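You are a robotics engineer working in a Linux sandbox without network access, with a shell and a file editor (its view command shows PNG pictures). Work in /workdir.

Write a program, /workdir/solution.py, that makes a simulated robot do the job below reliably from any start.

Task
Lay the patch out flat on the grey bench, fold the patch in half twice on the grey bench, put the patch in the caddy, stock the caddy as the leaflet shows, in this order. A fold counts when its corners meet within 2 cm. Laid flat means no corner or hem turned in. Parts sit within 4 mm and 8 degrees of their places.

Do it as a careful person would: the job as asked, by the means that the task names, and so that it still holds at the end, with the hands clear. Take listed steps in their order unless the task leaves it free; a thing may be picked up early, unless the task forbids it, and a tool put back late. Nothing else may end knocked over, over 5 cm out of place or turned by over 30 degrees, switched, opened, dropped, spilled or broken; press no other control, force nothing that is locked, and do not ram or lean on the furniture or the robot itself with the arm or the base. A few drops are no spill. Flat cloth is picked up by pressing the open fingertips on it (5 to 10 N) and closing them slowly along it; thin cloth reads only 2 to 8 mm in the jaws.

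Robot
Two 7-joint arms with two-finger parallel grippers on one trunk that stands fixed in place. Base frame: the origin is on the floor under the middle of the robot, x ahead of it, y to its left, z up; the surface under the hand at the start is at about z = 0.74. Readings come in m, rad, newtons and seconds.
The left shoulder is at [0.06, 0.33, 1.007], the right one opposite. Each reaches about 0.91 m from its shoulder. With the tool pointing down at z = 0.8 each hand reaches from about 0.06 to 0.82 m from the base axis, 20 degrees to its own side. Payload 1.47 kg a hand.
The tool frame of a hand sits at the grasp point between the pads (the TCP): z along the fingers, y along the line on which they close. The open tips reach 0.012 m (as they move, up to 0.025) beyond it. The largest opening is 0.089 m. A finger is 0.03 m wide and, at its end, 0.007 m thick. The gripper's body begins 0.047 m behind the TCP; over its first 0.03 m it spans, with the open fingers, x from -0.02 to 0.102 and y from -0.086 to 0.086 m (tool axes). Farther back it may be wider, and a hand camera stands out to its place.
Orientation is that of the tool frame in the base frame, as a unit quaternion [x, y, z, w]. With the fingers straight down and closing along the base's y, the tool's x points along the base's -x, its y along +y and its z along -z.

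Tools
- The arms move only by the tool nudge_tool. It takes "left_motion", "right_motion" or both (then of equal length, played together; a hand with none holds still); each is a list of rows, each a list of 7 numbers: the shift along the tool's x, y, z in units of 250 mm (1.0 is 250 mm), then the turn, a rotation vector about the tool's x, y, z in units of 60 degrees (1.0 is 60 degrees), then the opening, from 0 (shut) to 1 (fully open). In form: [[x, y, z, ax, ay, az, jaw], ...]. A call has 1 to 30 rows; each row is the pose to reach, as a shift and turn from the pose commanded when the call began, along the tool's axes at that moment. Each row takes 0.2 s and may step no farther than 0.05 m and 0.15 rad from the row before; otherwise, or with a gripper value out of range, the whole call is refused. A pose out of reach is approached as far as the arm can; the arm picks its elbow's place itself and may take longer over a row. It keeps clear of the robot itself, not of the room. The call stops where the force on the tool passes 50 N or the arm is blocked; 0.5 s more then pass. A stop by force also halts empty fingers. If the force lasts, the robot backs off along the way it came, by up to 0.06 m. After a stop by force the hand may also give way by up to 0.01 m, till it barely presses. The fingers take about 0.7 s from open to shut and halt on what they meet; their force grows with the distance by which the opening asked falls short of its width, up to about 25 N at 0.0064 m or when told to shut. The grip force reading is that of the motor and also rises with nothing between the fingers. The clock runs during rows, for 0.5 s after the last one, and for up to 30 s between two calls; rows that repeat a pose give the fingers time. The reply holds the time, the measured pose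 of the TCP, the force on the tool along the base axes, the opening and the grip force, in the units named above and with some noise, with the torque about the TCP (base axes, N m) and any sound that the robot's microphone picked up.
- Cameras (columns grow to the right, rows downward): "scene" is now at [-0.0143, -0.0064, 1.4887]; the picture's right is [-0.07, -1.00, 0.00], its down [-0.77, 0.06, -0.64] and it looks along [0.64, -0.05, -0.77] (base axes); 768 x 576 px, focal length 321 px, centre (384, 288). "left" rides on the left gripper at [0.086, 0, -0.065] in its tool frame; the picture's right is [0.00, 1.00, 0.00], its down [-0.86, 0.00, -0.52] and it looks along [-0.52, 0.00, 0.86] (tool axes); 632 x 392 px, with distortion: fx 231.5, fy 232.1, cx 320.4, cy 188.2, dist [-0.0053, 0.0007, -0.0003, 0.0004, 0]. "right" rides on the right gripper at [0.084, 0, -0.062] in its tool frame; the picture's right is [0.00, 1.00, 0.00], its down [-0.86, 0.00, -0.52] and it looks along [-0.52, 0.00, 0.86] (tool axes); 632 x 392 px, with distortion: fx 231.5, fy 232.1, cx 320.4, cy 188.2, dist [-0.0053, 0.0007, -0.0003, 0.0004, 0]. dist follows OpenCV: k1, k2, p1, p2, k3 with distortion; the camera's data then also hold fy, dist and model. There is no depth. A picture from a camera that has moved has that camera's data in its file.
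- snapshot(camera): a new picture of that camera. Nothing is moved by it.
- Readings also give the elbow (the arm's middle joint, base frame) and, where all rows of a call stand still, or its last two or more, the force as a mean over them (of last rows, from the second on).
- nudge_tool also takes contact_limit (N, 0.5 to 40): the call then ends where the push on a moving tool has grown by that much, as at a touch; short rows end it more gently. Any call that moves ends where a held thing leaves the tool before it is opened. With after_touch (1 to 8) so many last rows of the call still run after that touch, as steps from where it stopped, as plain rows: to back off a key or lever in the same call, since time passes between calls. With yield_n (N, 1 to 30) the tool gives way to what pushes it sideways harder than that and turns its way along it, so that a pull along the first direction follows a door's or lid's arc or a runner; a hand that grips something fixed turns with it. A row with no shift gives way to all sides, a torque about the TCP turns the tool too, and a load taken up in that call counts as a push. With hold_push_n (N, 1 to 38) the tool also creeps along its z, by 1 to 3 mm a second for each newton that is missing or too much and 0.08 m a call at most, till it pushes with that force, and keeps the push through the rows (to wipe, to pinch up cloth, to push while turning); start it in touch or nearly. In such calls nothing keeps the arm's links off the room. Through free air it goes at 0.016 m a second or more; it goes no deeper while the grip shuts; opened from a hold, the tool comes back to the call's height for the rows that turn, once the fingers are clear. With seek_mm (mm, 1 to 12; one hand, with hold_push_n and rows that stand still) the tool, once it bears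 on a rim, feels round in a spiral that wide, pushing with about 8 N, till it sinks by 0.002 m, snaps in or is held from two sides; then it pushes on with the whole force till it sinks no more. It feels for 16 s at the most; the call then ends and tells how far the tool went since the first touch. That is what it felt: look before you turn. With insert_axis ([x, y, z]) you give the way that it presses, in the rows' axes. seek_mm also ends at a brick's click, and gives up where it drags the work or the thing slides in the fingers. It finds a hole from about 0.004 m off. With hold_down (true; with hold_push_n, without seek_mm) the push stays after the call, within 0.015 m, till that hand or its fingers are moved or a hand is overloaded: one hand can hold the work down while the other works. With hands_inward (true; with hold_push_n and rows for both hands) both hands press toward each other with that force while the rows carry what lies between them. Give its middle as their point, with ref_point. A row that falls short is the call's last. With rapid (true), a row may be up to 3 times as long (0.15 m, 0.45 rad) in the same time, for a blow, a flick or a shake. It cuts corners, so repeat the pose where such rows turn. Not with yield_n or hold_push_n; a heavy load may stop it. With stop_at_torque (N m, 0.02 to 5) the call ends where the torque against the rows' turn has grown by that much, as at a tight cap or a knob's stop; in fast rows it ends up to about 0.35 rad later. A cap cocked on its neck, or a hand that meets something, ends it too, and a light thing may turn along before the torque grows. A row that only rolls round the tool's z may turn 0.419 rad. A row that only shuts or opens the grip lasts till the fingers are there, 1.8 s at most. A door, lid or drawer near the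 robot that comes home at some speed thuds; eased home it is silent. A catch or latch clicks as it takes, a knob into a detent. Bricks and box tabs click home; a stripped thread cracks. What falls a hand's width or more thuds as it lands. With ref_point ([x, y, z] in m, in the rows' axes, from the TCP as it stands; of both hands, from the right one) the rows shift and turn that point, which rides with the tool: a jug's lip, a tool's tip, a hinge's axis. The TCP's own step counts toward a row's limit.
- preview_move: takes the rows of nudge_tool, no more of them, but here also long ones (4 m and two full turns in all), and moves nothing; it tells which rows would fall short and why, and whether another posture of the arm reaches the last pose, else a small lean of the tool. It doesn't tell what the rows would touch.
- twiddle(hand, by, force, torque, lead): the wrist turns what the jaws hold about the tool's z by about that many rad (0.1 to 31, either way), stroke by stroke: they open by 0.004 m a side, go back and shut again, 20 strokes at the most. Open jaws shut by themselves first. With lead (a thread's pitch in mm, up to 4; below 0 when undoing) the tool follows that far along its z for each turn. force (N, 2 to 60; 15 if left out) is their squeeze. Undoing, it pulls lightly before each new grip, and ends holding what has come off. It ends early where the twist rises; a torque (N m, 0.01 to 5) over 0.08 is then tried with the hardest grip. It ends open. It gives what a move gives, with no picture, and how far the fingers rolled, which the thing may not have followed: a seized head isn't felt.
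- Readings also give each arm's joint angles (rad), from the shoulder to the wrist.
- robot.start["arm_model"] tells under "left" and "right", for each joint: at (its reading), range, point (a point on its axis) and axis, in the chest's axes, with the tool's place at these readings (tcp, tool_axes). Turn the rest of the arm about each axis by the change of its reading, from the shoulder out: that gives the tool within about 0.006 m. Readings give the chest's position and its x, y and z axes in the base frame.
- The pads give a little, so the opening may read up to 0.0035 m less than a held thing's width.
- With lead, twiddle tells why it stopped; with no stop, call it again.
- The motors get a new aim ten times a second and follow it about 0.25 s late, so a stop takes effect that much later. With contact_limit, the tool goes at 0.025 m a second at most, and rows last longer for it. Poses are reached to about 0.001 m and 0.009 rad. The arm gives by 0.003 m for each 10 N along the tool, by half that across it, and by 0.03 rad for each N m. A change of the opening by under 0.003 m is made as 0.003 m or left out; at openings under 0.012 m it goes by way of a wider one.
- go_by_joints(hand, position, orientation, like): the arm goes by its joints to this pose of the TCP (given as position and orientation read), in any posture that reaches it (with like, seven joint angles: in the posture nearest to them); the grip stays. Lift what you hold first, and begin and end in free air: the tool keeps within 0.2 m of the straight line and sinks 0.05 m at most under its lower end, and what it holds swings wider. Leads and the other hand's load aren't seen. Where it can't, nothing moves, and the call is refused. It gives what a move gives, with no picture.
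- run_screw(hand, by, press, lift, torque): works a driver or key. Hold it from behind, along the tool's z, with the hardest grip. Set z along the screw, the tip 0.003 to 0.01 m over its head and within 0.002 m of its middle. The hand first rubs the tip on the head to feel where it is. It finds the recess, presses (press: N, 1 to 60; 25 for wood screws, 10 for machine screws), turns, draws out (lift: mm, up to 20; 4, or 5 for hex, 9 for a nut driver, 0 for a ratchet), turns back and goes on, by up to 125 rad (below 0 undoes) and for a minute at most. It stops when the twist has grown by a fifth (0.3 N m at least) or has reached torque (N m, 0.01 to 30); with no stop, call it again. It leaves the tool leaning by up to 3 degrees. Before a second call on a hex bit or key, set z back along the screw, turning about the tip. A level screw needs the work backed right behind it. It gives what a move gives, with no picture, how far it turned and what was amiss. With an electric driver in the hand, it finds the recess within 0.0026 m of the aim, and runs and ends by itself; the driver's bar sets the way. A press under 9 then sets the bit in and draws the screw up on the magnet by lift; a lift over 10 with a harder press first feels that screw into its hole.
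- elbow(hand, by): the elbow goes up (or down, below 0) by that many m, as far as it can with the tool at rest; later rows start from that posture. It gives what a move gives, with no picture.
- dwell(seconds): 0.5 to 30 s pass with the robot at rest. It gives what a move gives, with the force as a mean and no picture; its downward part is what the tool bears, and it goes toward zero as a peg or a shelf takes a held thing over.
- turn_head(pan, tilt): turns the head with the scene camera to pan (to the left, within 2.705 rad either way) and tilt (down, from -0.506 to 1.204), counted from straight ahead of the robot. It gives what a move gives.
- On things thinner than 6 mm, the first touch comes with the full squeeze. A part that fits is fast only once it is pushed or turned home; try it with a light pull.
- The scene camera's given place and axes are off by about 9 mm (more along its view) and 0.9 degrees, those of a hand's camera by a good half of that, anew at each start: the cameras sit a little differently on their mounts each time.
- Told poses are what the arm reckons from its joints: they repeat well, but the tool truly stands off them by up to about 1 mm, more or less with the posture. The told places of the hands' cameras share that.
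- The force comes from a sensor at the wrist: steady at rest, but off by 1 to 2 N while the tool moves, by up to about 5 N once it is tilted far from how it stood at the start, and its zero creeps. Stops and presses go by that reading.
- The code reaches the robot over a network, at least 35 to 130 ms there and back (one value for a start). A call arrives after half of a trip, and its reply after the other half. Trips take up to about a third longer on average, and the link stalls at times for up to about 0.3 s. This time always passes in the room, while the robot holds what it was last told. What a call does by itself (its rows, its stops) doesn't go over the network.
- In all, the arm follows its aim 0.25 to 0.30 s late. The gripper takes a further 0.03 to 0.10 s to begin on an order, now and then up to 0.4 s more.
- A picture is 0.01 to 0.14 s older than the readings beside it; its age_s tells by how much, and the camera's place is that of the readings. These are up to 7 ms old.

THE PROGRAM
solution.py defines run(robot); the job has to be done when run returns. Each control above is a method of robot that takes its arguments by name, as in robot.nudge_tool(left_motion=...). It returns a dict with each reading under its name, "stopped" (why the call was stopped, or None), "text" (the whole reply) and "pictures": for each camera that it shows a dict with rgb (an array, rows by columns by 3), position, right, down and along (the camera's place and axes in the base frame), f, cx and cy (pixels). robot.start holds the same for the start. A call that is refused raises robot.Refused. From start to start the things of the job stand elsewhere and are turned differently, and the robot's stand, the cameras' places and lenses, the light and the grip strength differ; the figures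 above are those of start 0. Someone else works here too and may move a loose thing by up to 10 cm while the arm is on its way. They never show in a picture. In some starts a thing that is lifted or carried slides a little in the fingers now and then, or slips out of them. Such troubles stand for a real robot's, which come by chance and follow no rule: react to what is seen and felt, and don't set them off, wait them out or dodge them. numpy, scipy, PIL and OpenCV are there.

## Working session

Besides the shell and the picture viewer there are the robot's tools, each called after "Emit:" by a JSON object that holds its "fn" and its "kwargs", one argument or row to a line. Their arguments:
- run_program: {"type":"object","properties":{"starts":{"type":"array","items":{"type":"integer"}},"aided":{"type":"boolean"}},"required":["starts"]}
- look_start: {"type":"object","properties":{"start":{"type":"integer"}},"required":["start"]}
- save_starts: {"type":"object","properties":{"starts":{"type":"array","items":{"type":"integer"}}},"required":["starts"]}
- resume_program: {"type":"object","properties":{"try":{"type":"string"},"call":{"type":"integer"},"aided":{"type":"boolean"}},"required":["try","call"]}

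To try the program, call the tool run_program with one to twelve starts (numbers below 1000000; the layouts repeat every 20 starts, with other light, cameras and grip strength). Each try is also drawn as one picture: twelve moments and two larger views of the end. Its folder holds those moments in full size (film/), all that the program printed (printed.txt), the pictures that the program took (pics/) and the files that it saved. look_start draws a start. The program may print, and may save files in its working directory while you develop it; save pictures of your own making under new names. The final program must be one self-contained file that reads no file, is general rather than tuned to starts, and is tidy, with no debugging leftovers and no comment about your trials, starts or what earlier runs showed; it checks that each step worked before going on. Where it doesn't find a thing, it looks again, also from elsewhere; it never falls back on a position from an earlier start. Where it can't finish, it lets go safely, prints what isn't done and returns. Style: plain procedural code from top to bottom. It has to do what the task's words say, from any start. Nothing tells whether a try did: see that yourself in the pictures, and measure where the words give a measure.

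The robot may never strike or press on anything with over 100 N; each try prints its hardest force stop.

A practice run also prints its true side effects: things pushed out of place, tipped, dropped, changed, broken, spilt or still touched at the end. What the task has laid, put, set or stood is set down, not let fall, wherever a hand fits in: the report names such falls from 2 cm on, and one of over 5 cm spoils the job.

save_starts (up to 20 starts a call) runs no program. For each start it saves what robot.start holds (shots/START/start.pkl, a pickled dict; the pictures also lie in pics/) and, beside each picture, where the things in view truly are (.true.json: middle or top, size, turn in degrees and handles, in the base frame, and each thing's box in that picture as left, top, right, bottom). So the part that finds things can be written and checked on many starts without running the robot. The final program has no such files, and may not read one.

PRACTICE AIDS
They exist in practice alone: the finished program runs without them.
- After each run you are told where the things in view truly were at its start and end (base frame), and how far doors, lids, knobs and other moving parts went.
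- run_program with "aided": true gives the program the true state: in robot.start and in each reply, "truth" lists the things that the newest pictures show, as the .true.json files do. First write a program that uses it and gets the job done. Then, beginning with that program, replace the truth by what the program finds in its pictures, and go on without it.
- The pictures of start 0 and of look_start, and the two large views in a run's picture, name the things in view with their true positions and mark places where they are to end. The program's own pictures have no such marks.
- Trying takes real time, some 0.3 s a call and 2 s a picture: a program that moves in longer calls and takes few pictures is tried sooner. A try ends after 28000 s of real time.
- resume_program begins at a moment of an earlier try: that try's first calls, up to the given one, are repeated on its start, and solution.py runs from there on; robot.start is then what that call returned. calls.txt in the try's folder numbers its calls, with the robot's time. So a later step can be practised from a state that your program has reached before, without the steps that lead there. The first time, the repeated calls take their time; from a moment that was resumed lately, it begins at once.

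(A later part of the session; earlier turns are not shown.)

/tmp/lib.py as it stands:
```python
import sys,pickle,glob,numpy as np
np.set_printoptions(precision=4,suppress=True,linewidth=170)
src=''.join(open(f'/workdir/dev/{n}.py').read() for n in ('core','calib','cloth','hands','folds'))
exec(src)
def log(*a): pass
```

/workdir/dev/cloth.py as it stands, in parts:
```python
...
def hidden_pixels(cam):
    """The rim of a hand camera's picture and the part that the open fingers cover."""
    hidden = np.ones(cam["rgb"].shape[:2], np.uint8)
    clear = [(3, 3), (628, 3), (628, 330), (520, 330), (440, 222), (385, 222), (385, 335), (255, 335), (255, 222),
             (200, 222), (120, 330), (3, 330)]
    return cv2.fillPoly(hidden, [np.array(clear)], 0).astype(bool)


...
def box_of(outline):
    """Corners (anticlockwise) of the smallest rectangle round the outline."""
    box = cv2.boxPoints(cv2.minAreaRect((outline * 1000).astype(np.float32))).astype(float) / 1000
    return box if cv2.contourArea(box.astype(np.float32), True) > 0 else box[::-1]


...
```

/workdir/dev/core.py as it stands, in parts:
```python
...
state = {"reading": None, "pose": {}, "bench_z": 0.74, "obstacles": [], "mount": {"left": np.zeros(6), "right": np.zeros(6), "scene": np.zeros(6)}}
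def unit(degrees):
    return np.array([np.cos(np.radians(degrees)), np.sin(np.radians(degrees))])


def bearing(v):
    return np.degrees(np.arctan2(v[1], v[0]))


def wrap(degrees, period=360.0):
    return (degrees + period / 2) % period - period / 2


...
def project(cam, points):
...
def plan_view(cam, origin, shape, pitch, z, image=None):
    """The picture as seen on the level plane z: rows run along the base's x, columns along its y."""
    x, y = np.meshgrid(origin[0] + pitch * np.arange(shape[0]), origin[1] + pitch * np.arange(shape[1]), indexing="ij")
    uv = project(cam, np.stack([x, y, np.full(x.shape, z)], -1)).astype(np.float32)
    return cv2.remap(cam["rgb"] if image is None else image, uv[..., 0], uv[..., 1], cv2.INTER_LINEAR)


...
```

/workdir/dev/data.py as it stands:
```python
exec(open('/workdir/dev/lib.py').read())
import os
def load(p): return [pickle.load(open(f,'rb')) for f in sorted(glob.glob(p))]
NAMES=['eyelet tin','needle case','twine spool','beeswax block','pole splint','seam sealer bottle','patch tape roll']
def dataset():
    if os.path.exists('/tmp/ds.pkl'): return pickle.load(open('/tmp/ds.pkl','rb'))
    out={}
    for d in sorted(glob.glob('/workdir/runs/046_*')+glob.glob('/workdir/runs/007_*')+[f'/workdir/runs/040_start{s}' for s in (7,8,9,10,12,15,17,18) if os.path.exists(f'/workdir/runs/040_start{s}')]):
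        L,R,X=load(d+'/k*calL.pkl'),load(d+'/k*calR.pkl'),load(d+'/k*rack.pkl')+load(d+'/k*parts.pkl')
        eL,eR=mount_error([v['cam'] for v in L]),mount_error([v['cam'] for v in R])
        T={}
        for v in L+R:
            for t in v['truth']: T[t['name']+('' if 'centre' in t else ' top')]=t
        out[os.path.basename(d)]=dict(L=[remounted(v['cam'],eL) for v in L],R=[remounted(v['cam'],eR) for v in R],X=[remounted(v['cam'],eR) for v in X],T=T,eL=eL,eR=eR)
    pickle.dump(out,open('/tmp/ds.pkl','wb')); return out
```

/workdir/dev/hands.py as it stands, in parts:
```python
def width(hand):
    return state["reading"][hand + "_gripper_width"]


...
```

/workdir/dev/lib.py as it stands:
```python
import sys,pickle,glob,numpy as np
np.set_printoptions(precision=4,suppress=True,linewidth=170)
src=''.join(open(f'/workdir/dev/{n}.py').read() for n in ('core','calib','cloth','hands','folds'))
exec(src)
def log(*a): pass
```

View /workdir/start0/pics/000_scene.png

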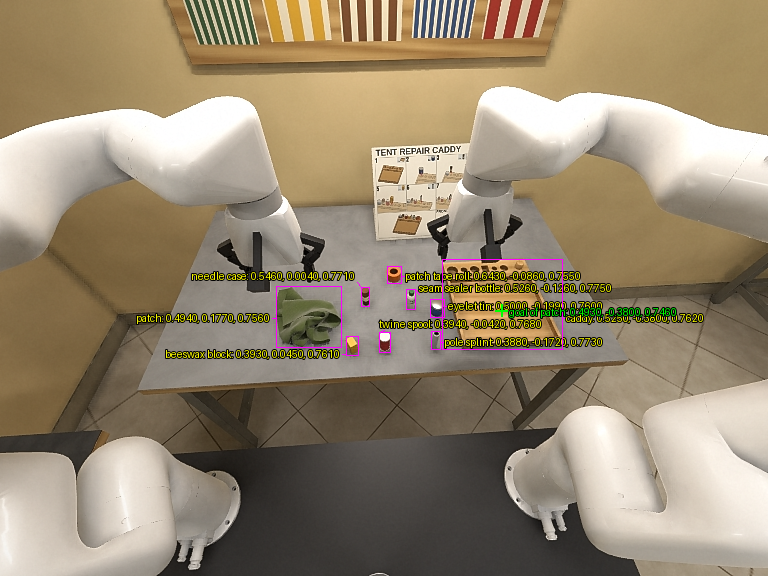

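```bash
cd /workdir; cat > /tmp/t.py <<'E'
exec(open('/workdir/dev/data.py').read())
D=dataset()
print(list(D))
d=D['046_start5']
ims=[c['rgb'] for c in d['L']+d['R']]
cv2.imwrite('/tmp/m.png',np.vstack([np.hstack(ims[i:i+3]) for i in range(0,12,3)])[...,::-1])
for k,v in d['T'].items(): print(k,{a:b for a,b in v.items() if a not in('name','box','own_corners')})
E
python3 /tmp/t.py
```

```text
['007_start20', '007_start23', '007_start46', '007_start51', '007_start77', '007_start93', '040_start10', '040_start17', '040_start9', '046_start0', '046_start1', '046_start11', '046_start13', '046_start14', '046_start16', '046_start19', '046_start2', '046_start3', '046_start4', '046_start5', '046_start6']
patch {'centre': [0.474, 0.249, 0.758], 'corners': [[0.392, 0.276, 0.742], [0.433, 0.161, 0.766], [0.537, 0.169, 0.758], [0.509, 0.396, 0.741]], 'top_z': 0.794, 'lies_open': 0.24}
grey bench top {'top': [0.575, -0.05, 0.74], 'size': [1.24, 0.71], 'yaw': -90.0}
caddy top {'top': [0.393, -0.38, 0.746], 'size': [0.25, 0.22], 'yaw': -90.0}
eyelet tin {'centre': [0.485, -0.13, 0.76], 'size': [0.033, 0.033, 0.041], 'yaw': -136.0, 'tilt': 0, 'foot_top_z': [0.74, 0.781]}
needle case {'centre': [0.415, -0.004, 0.771], 'size': [0.022, 0.022, 0.062], 'yaw': -67.0, 'tilt': 0, 'foot_top_z': [0.74, 0.802]}
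twine spool {'centre': [0.328, -0.158, 0.768], 'size': [0.027, 0.027, 0.056], 'yaw': -150.0, 'tilt': 0, 'foot_top_z': [0.74, 0.796]}
beeswax block {'centre': [0.412, -0.133, 0.761], 'size': [0.02, 0.028, 0.042], 'yaw': 103.0, 'tilt': 0, 'foot_top_z': [0.74, 0.782]}
pole splint {'centre': [0.433, -0.189, 0.773], 'size': [0.016, 0.016, 0.066], 'yaw': -63.0, 'tilt': 0, 'foot_top_z': [0.74, 0.806]}
seam sealer bottle {'centre': [0.323, -0.024, 0.775], 'size': [0.024, 0.024, 0.07], 'yaw': 53.0, 'tilt': 0, 'foot_top_z': [0.74, 0.81]}
patch tape roll {'centre': [0.485, -0.016, 0.755], 'size': [0.044, 0.044, 0.03], 'yaw': 147.0, 'tilt': 0, 'foot_top_z': [0.74, 0.77]}
caddy {'centre': [0.425, -0.38, 0.762], 'size': [0.266, 0.3, 0.044], 'yaw': -90.0, 'tilt': 0, 'foot_top_z': [0.74, 0.784]}
leaflet {'centre': [0.747, -0.183, 0.873], 'size': [0.42, 0.193, 0.265], 'yaw': -95.0, 'tilt': 0, 'foot_top_z': [0.74, 1.005]}
```

View /tmp/m.png

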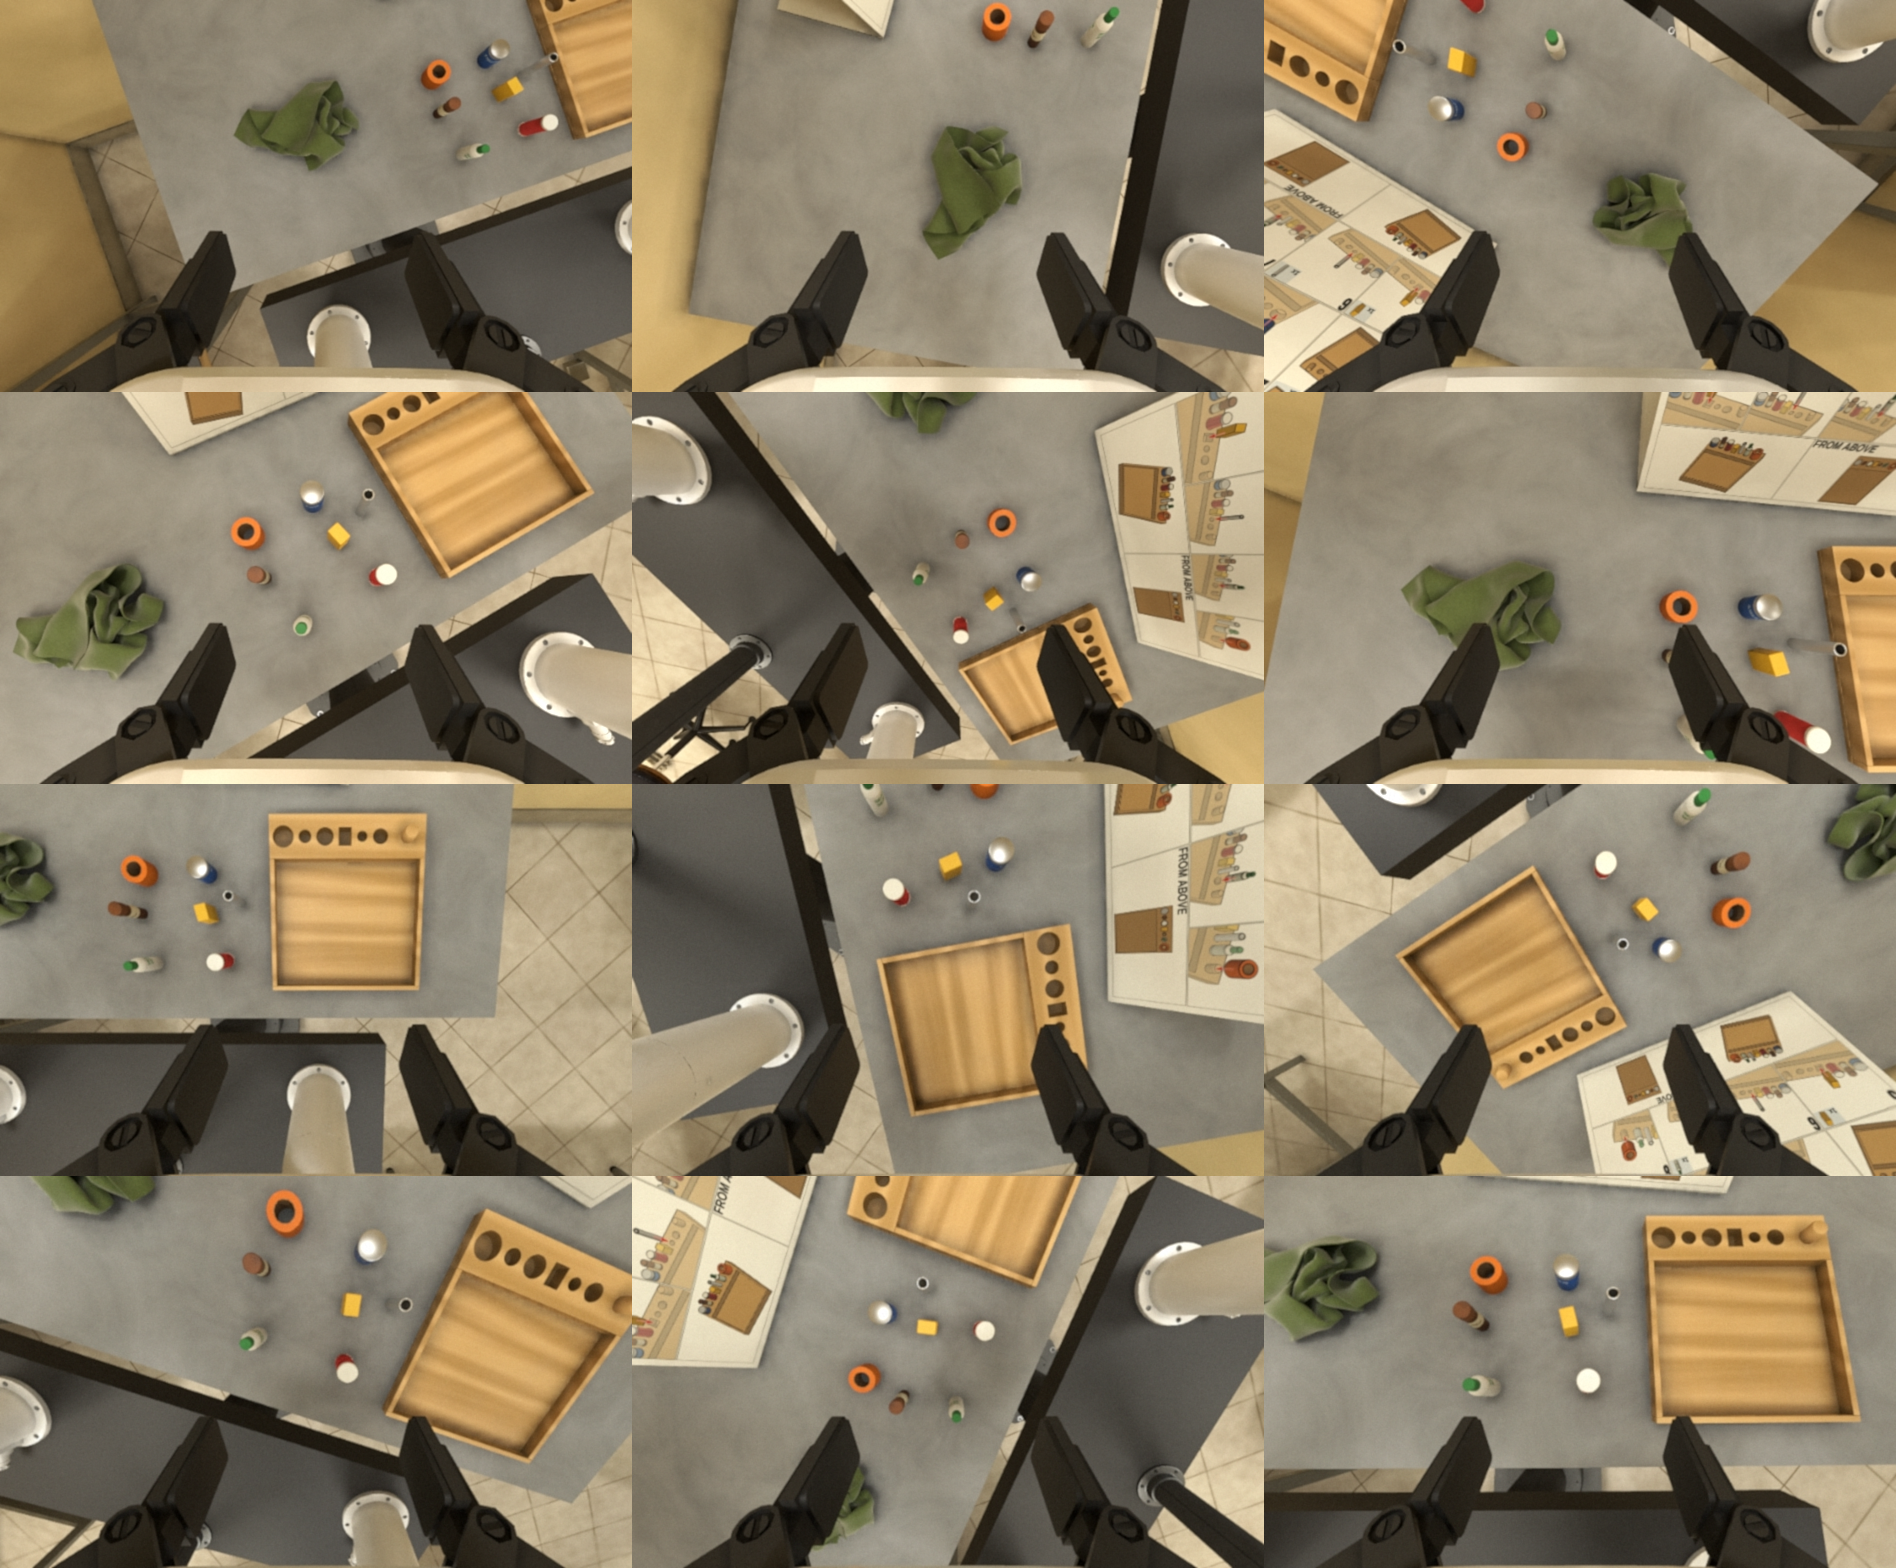

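```bash
cd /workdir; cat > /tmp/t.py <<'E'
exec(open('/workdir/dev/data.py').read())
D=dataset()
rows=[]
for key in ('007_start20','007_start46','007_start77','046_start13'):
    d=D[key]; row=[]
    for n in NAMES:
        t=d['T'][n]; c=np.array(t['centre']); best=None
        for cam in d['X']+d['R']+d['L']:
            v=c-cam['position']; ob=np.degrees(np.arctan2(np.hypot(v[0],v[1]),-v[2])); uv=project(cam,c)
            if 30<uv[0]<600 and 30<uv[1]<200:
                s=ob/np.linalg.norm(v)
                if best is None or s>best[0]: best=(s,cam,v)
        _,cam,v=best
        a=v/np.linalg.norm(v); r=np.cross(a,[0,0,1.]); r/=np.linalg.norm(r); dn=np.cross(a,r)
        g=(np.arange(240)-120)*0.0004
        P=c+g[None,:,None]*r+g[:,None,None]*dn
        uv=project(cam,P).astype(np.float32)
        row.append(cv2.remap(cam['rgb'],uv[...,0],uv[...,1],cv2.INTER_CUBIC))
    rows.append(np.hstack(row))
cv2.imwrite('/tmp/m.png',np.vstack(rows)[...,::-1])
def tones(rgb):
    logs = np.log(cv2.GaussianBlur(rgb, (0, 0), 0.7).astype(np.float32) + 4)
    a, b = logs[..., 1] - logs[..., 0], logs[..., 1] - logs[..., 2]
    grey = (np.abs(a) < 0.3) & (np.abs(b) < 0.3) & (rgb[..., 1] > 65)
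    f=np.stack([a,b,logs[...,1]],-1)
    return f-np.median(f[grey],0)
S={}
for key,d in D.items():
    for cam in d['R']+d['L']:
        f=tones(cam['rgb']); hid=hidden_pixels(cam)
        def add(lab,p):
            u,v=np.round(project(cam,p)).astype(int)
            if 3<u<628 and 3<v<388 and not hid[v,u]: S.setdefault(lab,[]).append(f[v,u])
        for n in NAMES:
            t=d['T'][n]; c=np.array(t['centre']); h=t['size'][2]; r=min(t['size'][:2])/2
            v=cam['position']-c; ob=np.degrees(np.arctan2(np.hypot(v[0],v[1]),v[2])); u=v[:2]/np.linalg.norm(v[:2])
            add(n+' top',[*(c[:2]+(0.017*u if 'tape' in n else 0)),.74+h])
            if ob>25: add(n+' side',[*(c[:2]+r*u),.74+h*.4])
        c=np.array(d['T']['caddy']['centre'])
        add('rack',c+[.088,0,.002]); add('tray',c+[-.03,0,-.016]); add('socket',c+[.1134,.1088,.002])
        add('patch',d['T']['patch']['centre']); add('bench',c+[-.17,.4,-.022])
for k,v in sorted(S.items()):
    v=np.array(v); print('%-26s'%k,len(v),*[np.round(np.percentile(v[:,i],[5,50,95]),2) for i in range(3)])
E
python3 /tmp/t.py
```

```text
beeswax block side         118 [-0.3  -0.27 -0.25] [0.99 1.13 1.28] [-0.51 -0.28 -0.1 ]
beeswax block top          209 [-0.23 -0.2  -0.13] [0.76 0.98 1.17] [0.23 0.33 0.39]
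bench                      171 [-0.01  0.    0.01] [-0.03 -0.01  0.01] [-0.18 -0.01  0.08]
eyelet tin side            123 [-0.03  0.39  0.49] [-0.57 -0.51  0.19] [-1.22 -0.95 -0.61]
eyelet tin top             178 [-0.07 -0.01  0.04] [-0.07  0.01  0.15] [-0.08  0.2   0.58]
needle case side           114 [-0.19 -0.1  -0.06] [0.14 0.18 0.27] [-0.9  -0.23  0.02]
needle case top            189 [-0.44 -0.39 -0.31] [0.17 0.29 0.42] [-0.55 -0.42 -0.26]
patch                      153 [0.03 0.08 0.12] [0.18 0.38 0.53] [-0.86 -0.46 -0.19]
patch tape roll side       130 [-0.69 -0.66 -0.62] [0.72 0.91 1.03] [-1.04 -0.79 -0.61]
patch tape roll top        202 [-0.6  -0.53 -0.45] [0.48 0.67 0.84] [-0.34 -0.06  0.03]
pole splint side           95 [-0.04 -0.    0.02] [-0.02 -0.    0.03] [-0.36 -0.22 -0.11]
pole splint top            196 [-0.1  -0.05  0.01] [0.01 0.11 0.21] [-1.78 -1.29 -0.55]
rack                       110 [-0.23 -0.22 -0.2 ] [0.38 0.44 0.48] [0.03 0.09 0.13]
seam sealer bottle side    122 [-0.06 -0.02  0.05] [0.03 0.08 0.16] [-0.29 -0.05  0.19]
seam sealer bottle top     181 [0.4  0.63 0.75] [0.32 0.53 0.63] [-0.15  0.01  0.12]
socket                     179 [-0.31 -0.2  -0.16] [0.2  0.3  0.55] [-0.91 -0.42 -0.23]
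tray                       137 [-0.23 -0.21 -0.19] [0.33 0.4  0.44] [-0.09  0.1   0.19]
twine spool side           110 [-1.24 -1.16 -1.1 ] [0.03 0.07 0.14] [-1.56 -1.29 -1.14]
twine spool top            192 [-0.01  0.01  0.06] [-0.03  0.01  0.04] [0.43 0.54 0.6 ]
```

View /tmp/m.png

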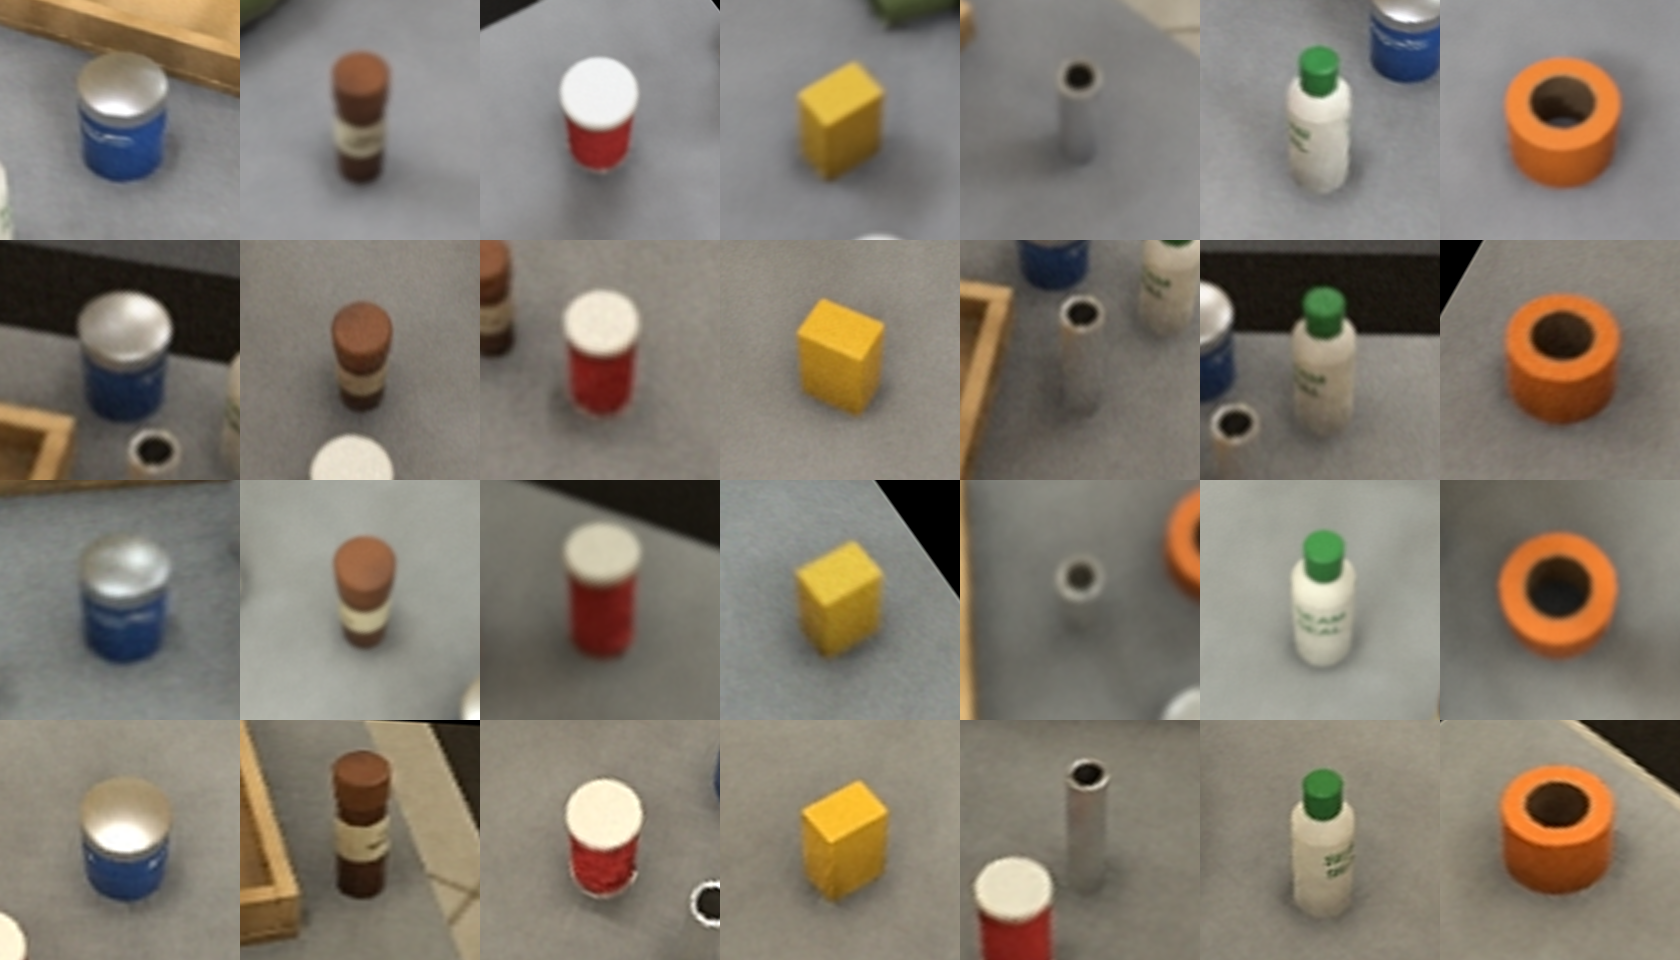

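```bash
cd /workdir; grep -n "left_edge\|state\[\"obstacles\"\]\|greenness" dev/{core,calib,cloth,hands,folds}.py; cat > dev/survey.py <<'E'


PLAN_ORIGIN, PLAN_SHAPE, PLAN_PITCH = np.array([0.1, -0.85]), (480, 800), 0.002
RACK_TOP = 0.024

# In the leaflet's order. width, height: of the part; rim: radii of the circles on its top; mark: height of its telling
# colour; seat: its place along the rack from the caddy's middle; socket: that hole's width.
PARTS = {
    "eyelet tin": dict(width=0.033, height=0.041, rim=[0.0165], mark=0.012, seat=0.1088, socket=0.0355),
    "needle case": dict(width=0.022, height=0.062, rim=[0.011], mark=0.061, seat=0.0717, socket=0.0215),
    "twine spool": dict(width=0.027, height=0.056, rim=[0.0135], mark=0.02, seat=0.0375, socket=0.0295),
    "beeswax block": dict(width=0.028, height=0.042, rim=[], mark=0.041, seat=0.0033, socket=None),
    "pole splint": dict(width=0.016, height=0.066, rim=[0.0058], mark=0.066, seat=-0.0262, socket=0.0177),
    "seam sealer bottle": dict(width=0.024, height=0.07, rim=[0.007], mark=0.069, seat=-0.0574, socket=0.0257),
    "patch tape roll": dict(width=0.044, height=0.03, rim=[0.022, 0.0125], mark=0.029, seat=-0.103, socket=None),
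}


def tones(rgb):
    """Each pixel against the bench's grey: the logs of green over red, of green over blue and of the brightness."""
    logs = np.log(cv2.GaussianBlur(rgb, (0, 0), 0.7).astype(np.float32) + 4)
    a, b = logs[..., 1] - logs[..., 0], logs[..., 1] - logs[..., 2]
    grey = (np.abs(a) < 0.3) & (np.abs(b) < 0.3) & (rgb[..., 1] > 65)
    return [tone - np.median(tone[grey]) for tone in (a, b, logs[..., 1])]


def coloured(cam, name):
    """The pixels that have the telling colour of a thing."""
    if "tones" not in cam:
        cam["tones"] = tones(cam["rgb"])
    a, b, light = cam["tones"]
    return {
        "bench": lambda: (np.abs(a) < 0.045) & (np.abs(b) < 0.07) & (light > -0.5) & (light < 0.25),
        "patch": lambda: (a > 0.03) & (a < 0.25) & (a + b > 0.26),
        "caddy": lambda: (a < -0.12) & (a > -0.4) & (b > 0.2) & (b < 0.65),
        "eyelet tin": lambda: (a > 0.15) & (b < -0.25),
        "needle case": lambda: (a < -0.25) & (a + b < 0.04) & (b > 0.12) & (b < 0.48) & (a > -0.6),
        "twine spool": lambda: (a < -0.7) & (b < 0.4),
        "beeswax block": lambda: (a > -0.36) & (b > 0.68),
        "pole splint": lambda: (np.abs(a) < 0.2) & (a + b < 0.25) & (cv2.morphologyEx(light, cv2.MORPH_BLACKHAT, np.ones((17, 17))) > 0.45),
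        "seam sealer bottle": lambda: (a > 0.3) & (b > 0.15),
        "patch tape roll": lambda: (a < -0.42) & (b > 0.44) & (a + b > 0),
    }[name]()


def votes(cams, names, height):
    """For each cell of the plan on a level, how many views show one of these colours there, and how many see the cell."""
    count = np.zeros((*PLAN_SHAPE, 2), np.float32)
    for cam in cams:
        seen = ~hidden_pixels(cam)
        layers = np.dstack([seen & np.any([coloured(cam, name) for name in names], 0), seen]).astype(np.float32)
        count += plan_view(cam, PLAN_ORIGIN, PLAN_SHAPE, PLAN_PITCH, state["bench_z"] + height, layers)
    return count[..., 0], count[..., 1]


def share(cams, names, height):
    shown, seen = votes(cams, names, height)
    return shown / np.maximum(seen, min(len(cams), 3))


def largest_blob(cells):
    labels, count = ndimage.label(cells)
    return labels == 1 + np.argmax(np.bincount(labels.ravel(), minlength=2)[1:])


def circle(radius, centre=(0.0, 0.0), count=36):
    """Points of an edge and their normals."""
    normals = unit(np.arange(count) * 360 / count).T
    return np.hstack([centre + radius * normals, normals])


def rectangle(size, centre=(0.0, 0.0), count=9):
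    along, half = np.linspace(-0.8, 0.8, count), np.array(size) / 2
    return np.array([[*(centre + half * (unit(way) + t * unit(way + 90))), *unit(way)] for way in (0, 90, 180, 270) for t in along])


def contrast(cams, edges, height, places):
    """How clearly the views show these edges on a level, for each of the places (x, y and turn)."""
    places = np.atleast_2d(places)
    spin = np.exp(1j * np.radians(places[:, 2:]))
    points, normals = (edges[:, 0] + 1j * edges[:, 1]) * spin + places[:, :1] + 1j * places[:, 1:2], (edges[:, 2] + 1j * edges[:, 3]) * spin
    total, count = 0.0, 0.0
    for cam in cams:
        if "smooth" not in cam:
            smooth = cv2.GaussianBlur(cam["rgb"].astype(np.float32), (0, 0), 0.6)
            cam["smooth"] = np.dstack([smooth / np.median(smooth), ~hidden_pixels(cam)]).astype(np.float32)
        pixel = np.linalg.norm([*places[0, :2], state["bench_z"] + height] - cam["position"]) / cam["f"]
        sides = []
        for side in (points - pixel * normals, points + pixel * normals):
            uv = project(cam, np.dstack([side.real, side.imag, np.full(side.shape, state["bench_z"] + height)])).astype(np.float32)
            sides.append(cv2.remap(cam["smooth"], uv[..., 0], uv[..., 1], cv2.INTER_CUBIC))
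        seen, step = sides[0][..., 3] * sides[1][..., 3] > 0.9, np.linalg.norm((sides[0] - sides[1])[..., :3], axis=2)
        total, count = total + np.sum(seen * step / (step + 0.3), 1), count + np.sum(seen, 1)
    return total / np.maximum(count, 0.8 * len(edges))


def fit_edges(cams, edges, height, guess, reach, swing=0.0):
    """The place near a guess at which the edges show best, and how well they do."""
    best, steps = np.array(guess, float), max(4, int(reach / 0.0012))
    for _ in range(4):
        shifts = np.linspace(-reach, reach, 2 * steps + 1)
        places = best + np.stack(np.meshgrid(shifts, shifts, np.unique(np.linspace(-swing, swing, 9))), -1).reshape(-1, 3)
        scores = contrast(cams, edges, height, places)
        best, reach, swing, steps = places[np.argmax(scores)], 1.2 * reach / steps, 0.3 * swing, 3
    return best, scores.max()


def top_edges(name):
    rim = PARTS[name]["rim"]
    return np.vstack([circle(radius) for radius in rim]) if rim else rectangle((0.028, 0.02))


def find_part(cams, name, free):
    """The place of a standing part among the free cells of the plan, with the strength of its colour and edges."""
    part = PARTS[name]
    shown = ndimage.gaussian_filter(share(cams, [name], part["mark"]), 0.25 * part["width"] / PLAN_PITCH) * free
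    peaks = np.argwhere((shown == ndimage.maximum_filter(shown, 15)) & (shown > 0.02))
    found = []
    for cell in sorted(peaks, key=lambda cell: -shown[tuple(cell)])[:3]:
        reach = 0.004 + 0.4 * (part["height"] - part["mark"])
        place, score = fit_edges(cams, top_edges(name), part["height"], [*(PLAN_ORIGIN + PLAN_PITCH * cell), 0], reach, 0 if part["rim"] else 80)
        found.append((place, shown[tuple(cell)], score))
    return sorted(found, key=lambda f: -f[1] * f[2])
E
cat > dev/lib.py <<'E'
import sys,pickle,glob,numpy as np
np.set_printoptions(precision=4,suppress=True,linewidth=170)
src=''.join(open(f'/workdir/dev/{n}.py').read() for n in ('core','calib','cloth','survey','hands','folds'))
exec(src)
def log(*a): pass
E
cat > /tmp/t.py <<'E'
exec(open('/workdir/dev/data.py').read())
D=dataset()
import time
rows=[]
for key in ('046_start5','046_start3','046_start11','007_start46'):
    d=D[key]; cams=d['L']+d['R']; t0=time.time()
    sh,seen=votes(cams,['bench','patch'],0)
    im=np.dstack([share(cams,['bench'],0),share(cams,['caddy'],.02),np.clip(sh,0,1)])
    rows.append((255*np.clip(im,0,1)).astype(np.uint8)[::-1,::-1]); print(time.time()-t0)
cv2.imwrite('/tmp/m.png',np.vstack([np.hstack(rows[:2]),np.hstack(rows[2:])])[...,::-1])
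E
python3 /tmp/t.py
```

```text
dev/core.py:150:    for place, radius, top in state["obstacles"]:
dev/cloth.py:7:def greenness(rgb):
dev/cloth.py:16:    a, b = greenness(rgb)
dev/hands.py:169:    return min(np.linalg.norm(xy - place) for place, _, _ in state["obstacles"]) > 0.06
0.689561128616333
0.6523325443267822
0.64790940284729
0.6475977897644043
```

View /tmp/m.png

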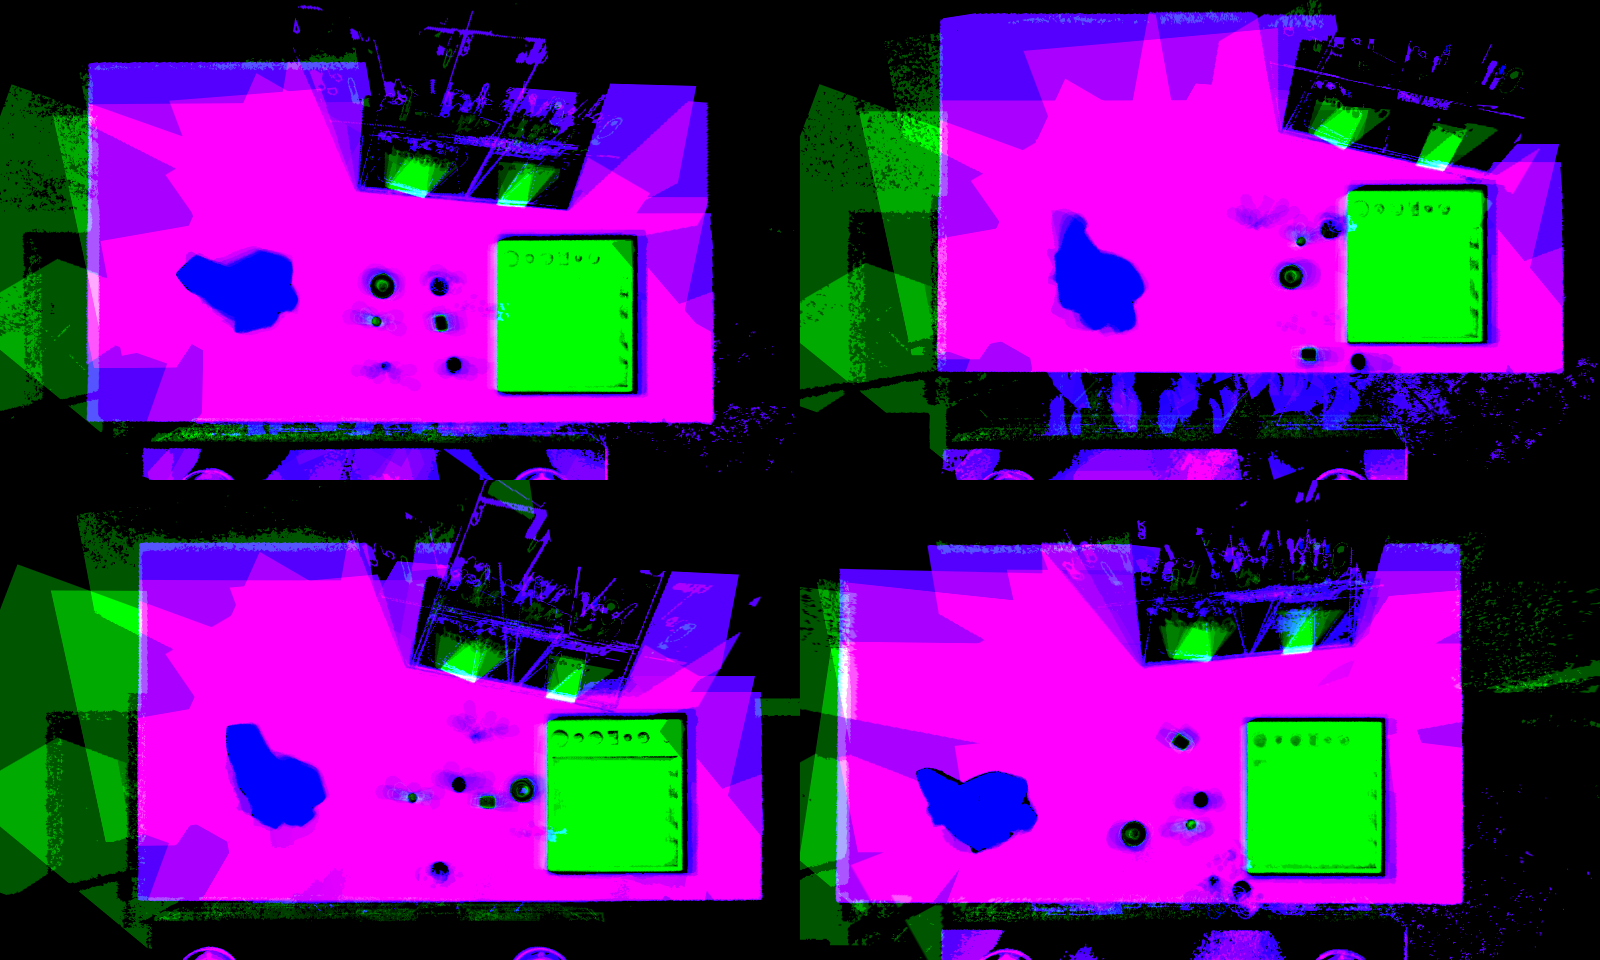

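```bash
cd /workdir; cat >> dev/survey.py <<'E'


def plan_places():
    return PLAN_ORIGIN + PLAN_PITCH * np.moveaxis(np.indices(PLAN_SHAPE), 0, -1)


def find_bench(cams):
    """The bench's front edge (x), its right and left edge (y) and the leaflet's left end (y)."""
    x, y = np.moveaxis(plan_places(), -1, 0)
    bench = largest_blob(ndimage.binary_opening(share(cams, ["bench", "patch"], 0) > 0.6, iterations=4))
    front = np.median(x[np.argmax(bench[:, bench.any(0)], 0), 0])
    edge = np.array([[0, along, 1, 0] for along in np.linspace(0.0, 0.4, 60)])
    front = fit_edges(cams, edge, 0, [front, 0, 0], 0.006)[0][0]
    right, left = y[bench].min(), y[bench].max()
    blocked = ndimage.binary_opening(votes(cams, ["bench", "patch"], 0)[0] < 0.5, iterations=5)
    blocked &= (np.abs(x - front - 0.47) < 0.1) & (y < left - 0.3)
    return front, right, left, y[blocked].max(initial=right)


def caddy_edges(names):
    """The edges on the level of the rack's top: the caddy's rim and the sockets of these parts."""
    edges = [rectangle((0.3, 0.266))]
    for name in names:
        part, centre = PARTS[name], (0.1134, PARTS[name]["seat"])
        if part["socket"]:
            edges.append(circle(part["socket"] / 2, centre, 24))
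        elif not part["rim"]:
            edges.append(rectangle((0.03, 0.022), centre, 6))
    return np.vstack(edges)


def find_caddy(cams, names):
    wood = ndimage.binary_closing(share(cams, ["caddy"], RACK_TOP) > 0.7, iterations=3)
    wood = ndimage.binary_opening(ndimage.binary_fill_holes(wood), iterations=8)
    box = box_of(plan_places()[largest_blob(wood)])
    return fit_edges(cams, caddy_edges(names), RACK_TOP, [*box.mean(0), wrap(bearing(box[1] - box[0]), 90)], 0.01, 2)
E
cat > /tmp/t.py <<'E'
exec(open('/workdir/dev/data.py').read())
D=dataset()
import time
for key,d in D.items():
    cams=d['L']+d['R']; t0=time.time(); T=d['T']; b=T['grey bench top']['top']
    f,r,l,lf=find_bench(cams); L=T['leaflet']; yaw=np.radians(L['yaw']+90)
    c,s=find_caddy(cams,NAMES)
    x,y=np.moveaxis(plan_places(),-1,0)
    free=(x>f)&(x<f+.48)&(y>r)&(y<l)&~((np.abs(x-c[0])<.15)&(np.abs(y-c[1])<.133))
    print(key,np.round(1000*np.array([f-b[0]+.355,r-b[1]+.62,l-b[1]-.62,lf-L['centre'][1]-.21*np.cos(yaw)-.096*abs(np.sin(yaw))]),1),'caddy',np.round(1000*(c[:2]-T['caddy']['centre'][:2]),1),round(c[2],2),round(s,2),end=' | ')
    for n in NAMES:
        F=find_part(cams,n,free)
        if not F: print('NONE',end=' '); continue
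        p,v,s=F[0]; e=1000*(p[:2]-T[n]['centre'][:2])
        print('%.1f %.2f/%.2f%s'%(np.linalg.norm(e),v,s,'(%.2f/%.2f)'%F[1][1:] if len(F)>1 else ''),'y%.0f'%wrap(p[2]-T[n]['yaw']-90,180) if 'wax' in n else '',end=';')
    print(' %.1fs'%(time.time()-t0))
E
python3 /tmp/t.py
```

```text
Traceback (most recent call last):
  File "/tmp/t.py", line 6, in <module>
    f,r,l,lf=find_bench(cams); L=T['leaflet']; yaw=np.radians(L['yaw']+90)
                                 ~^^^^^^^^^^^
KeyError: 'leaflet'
```

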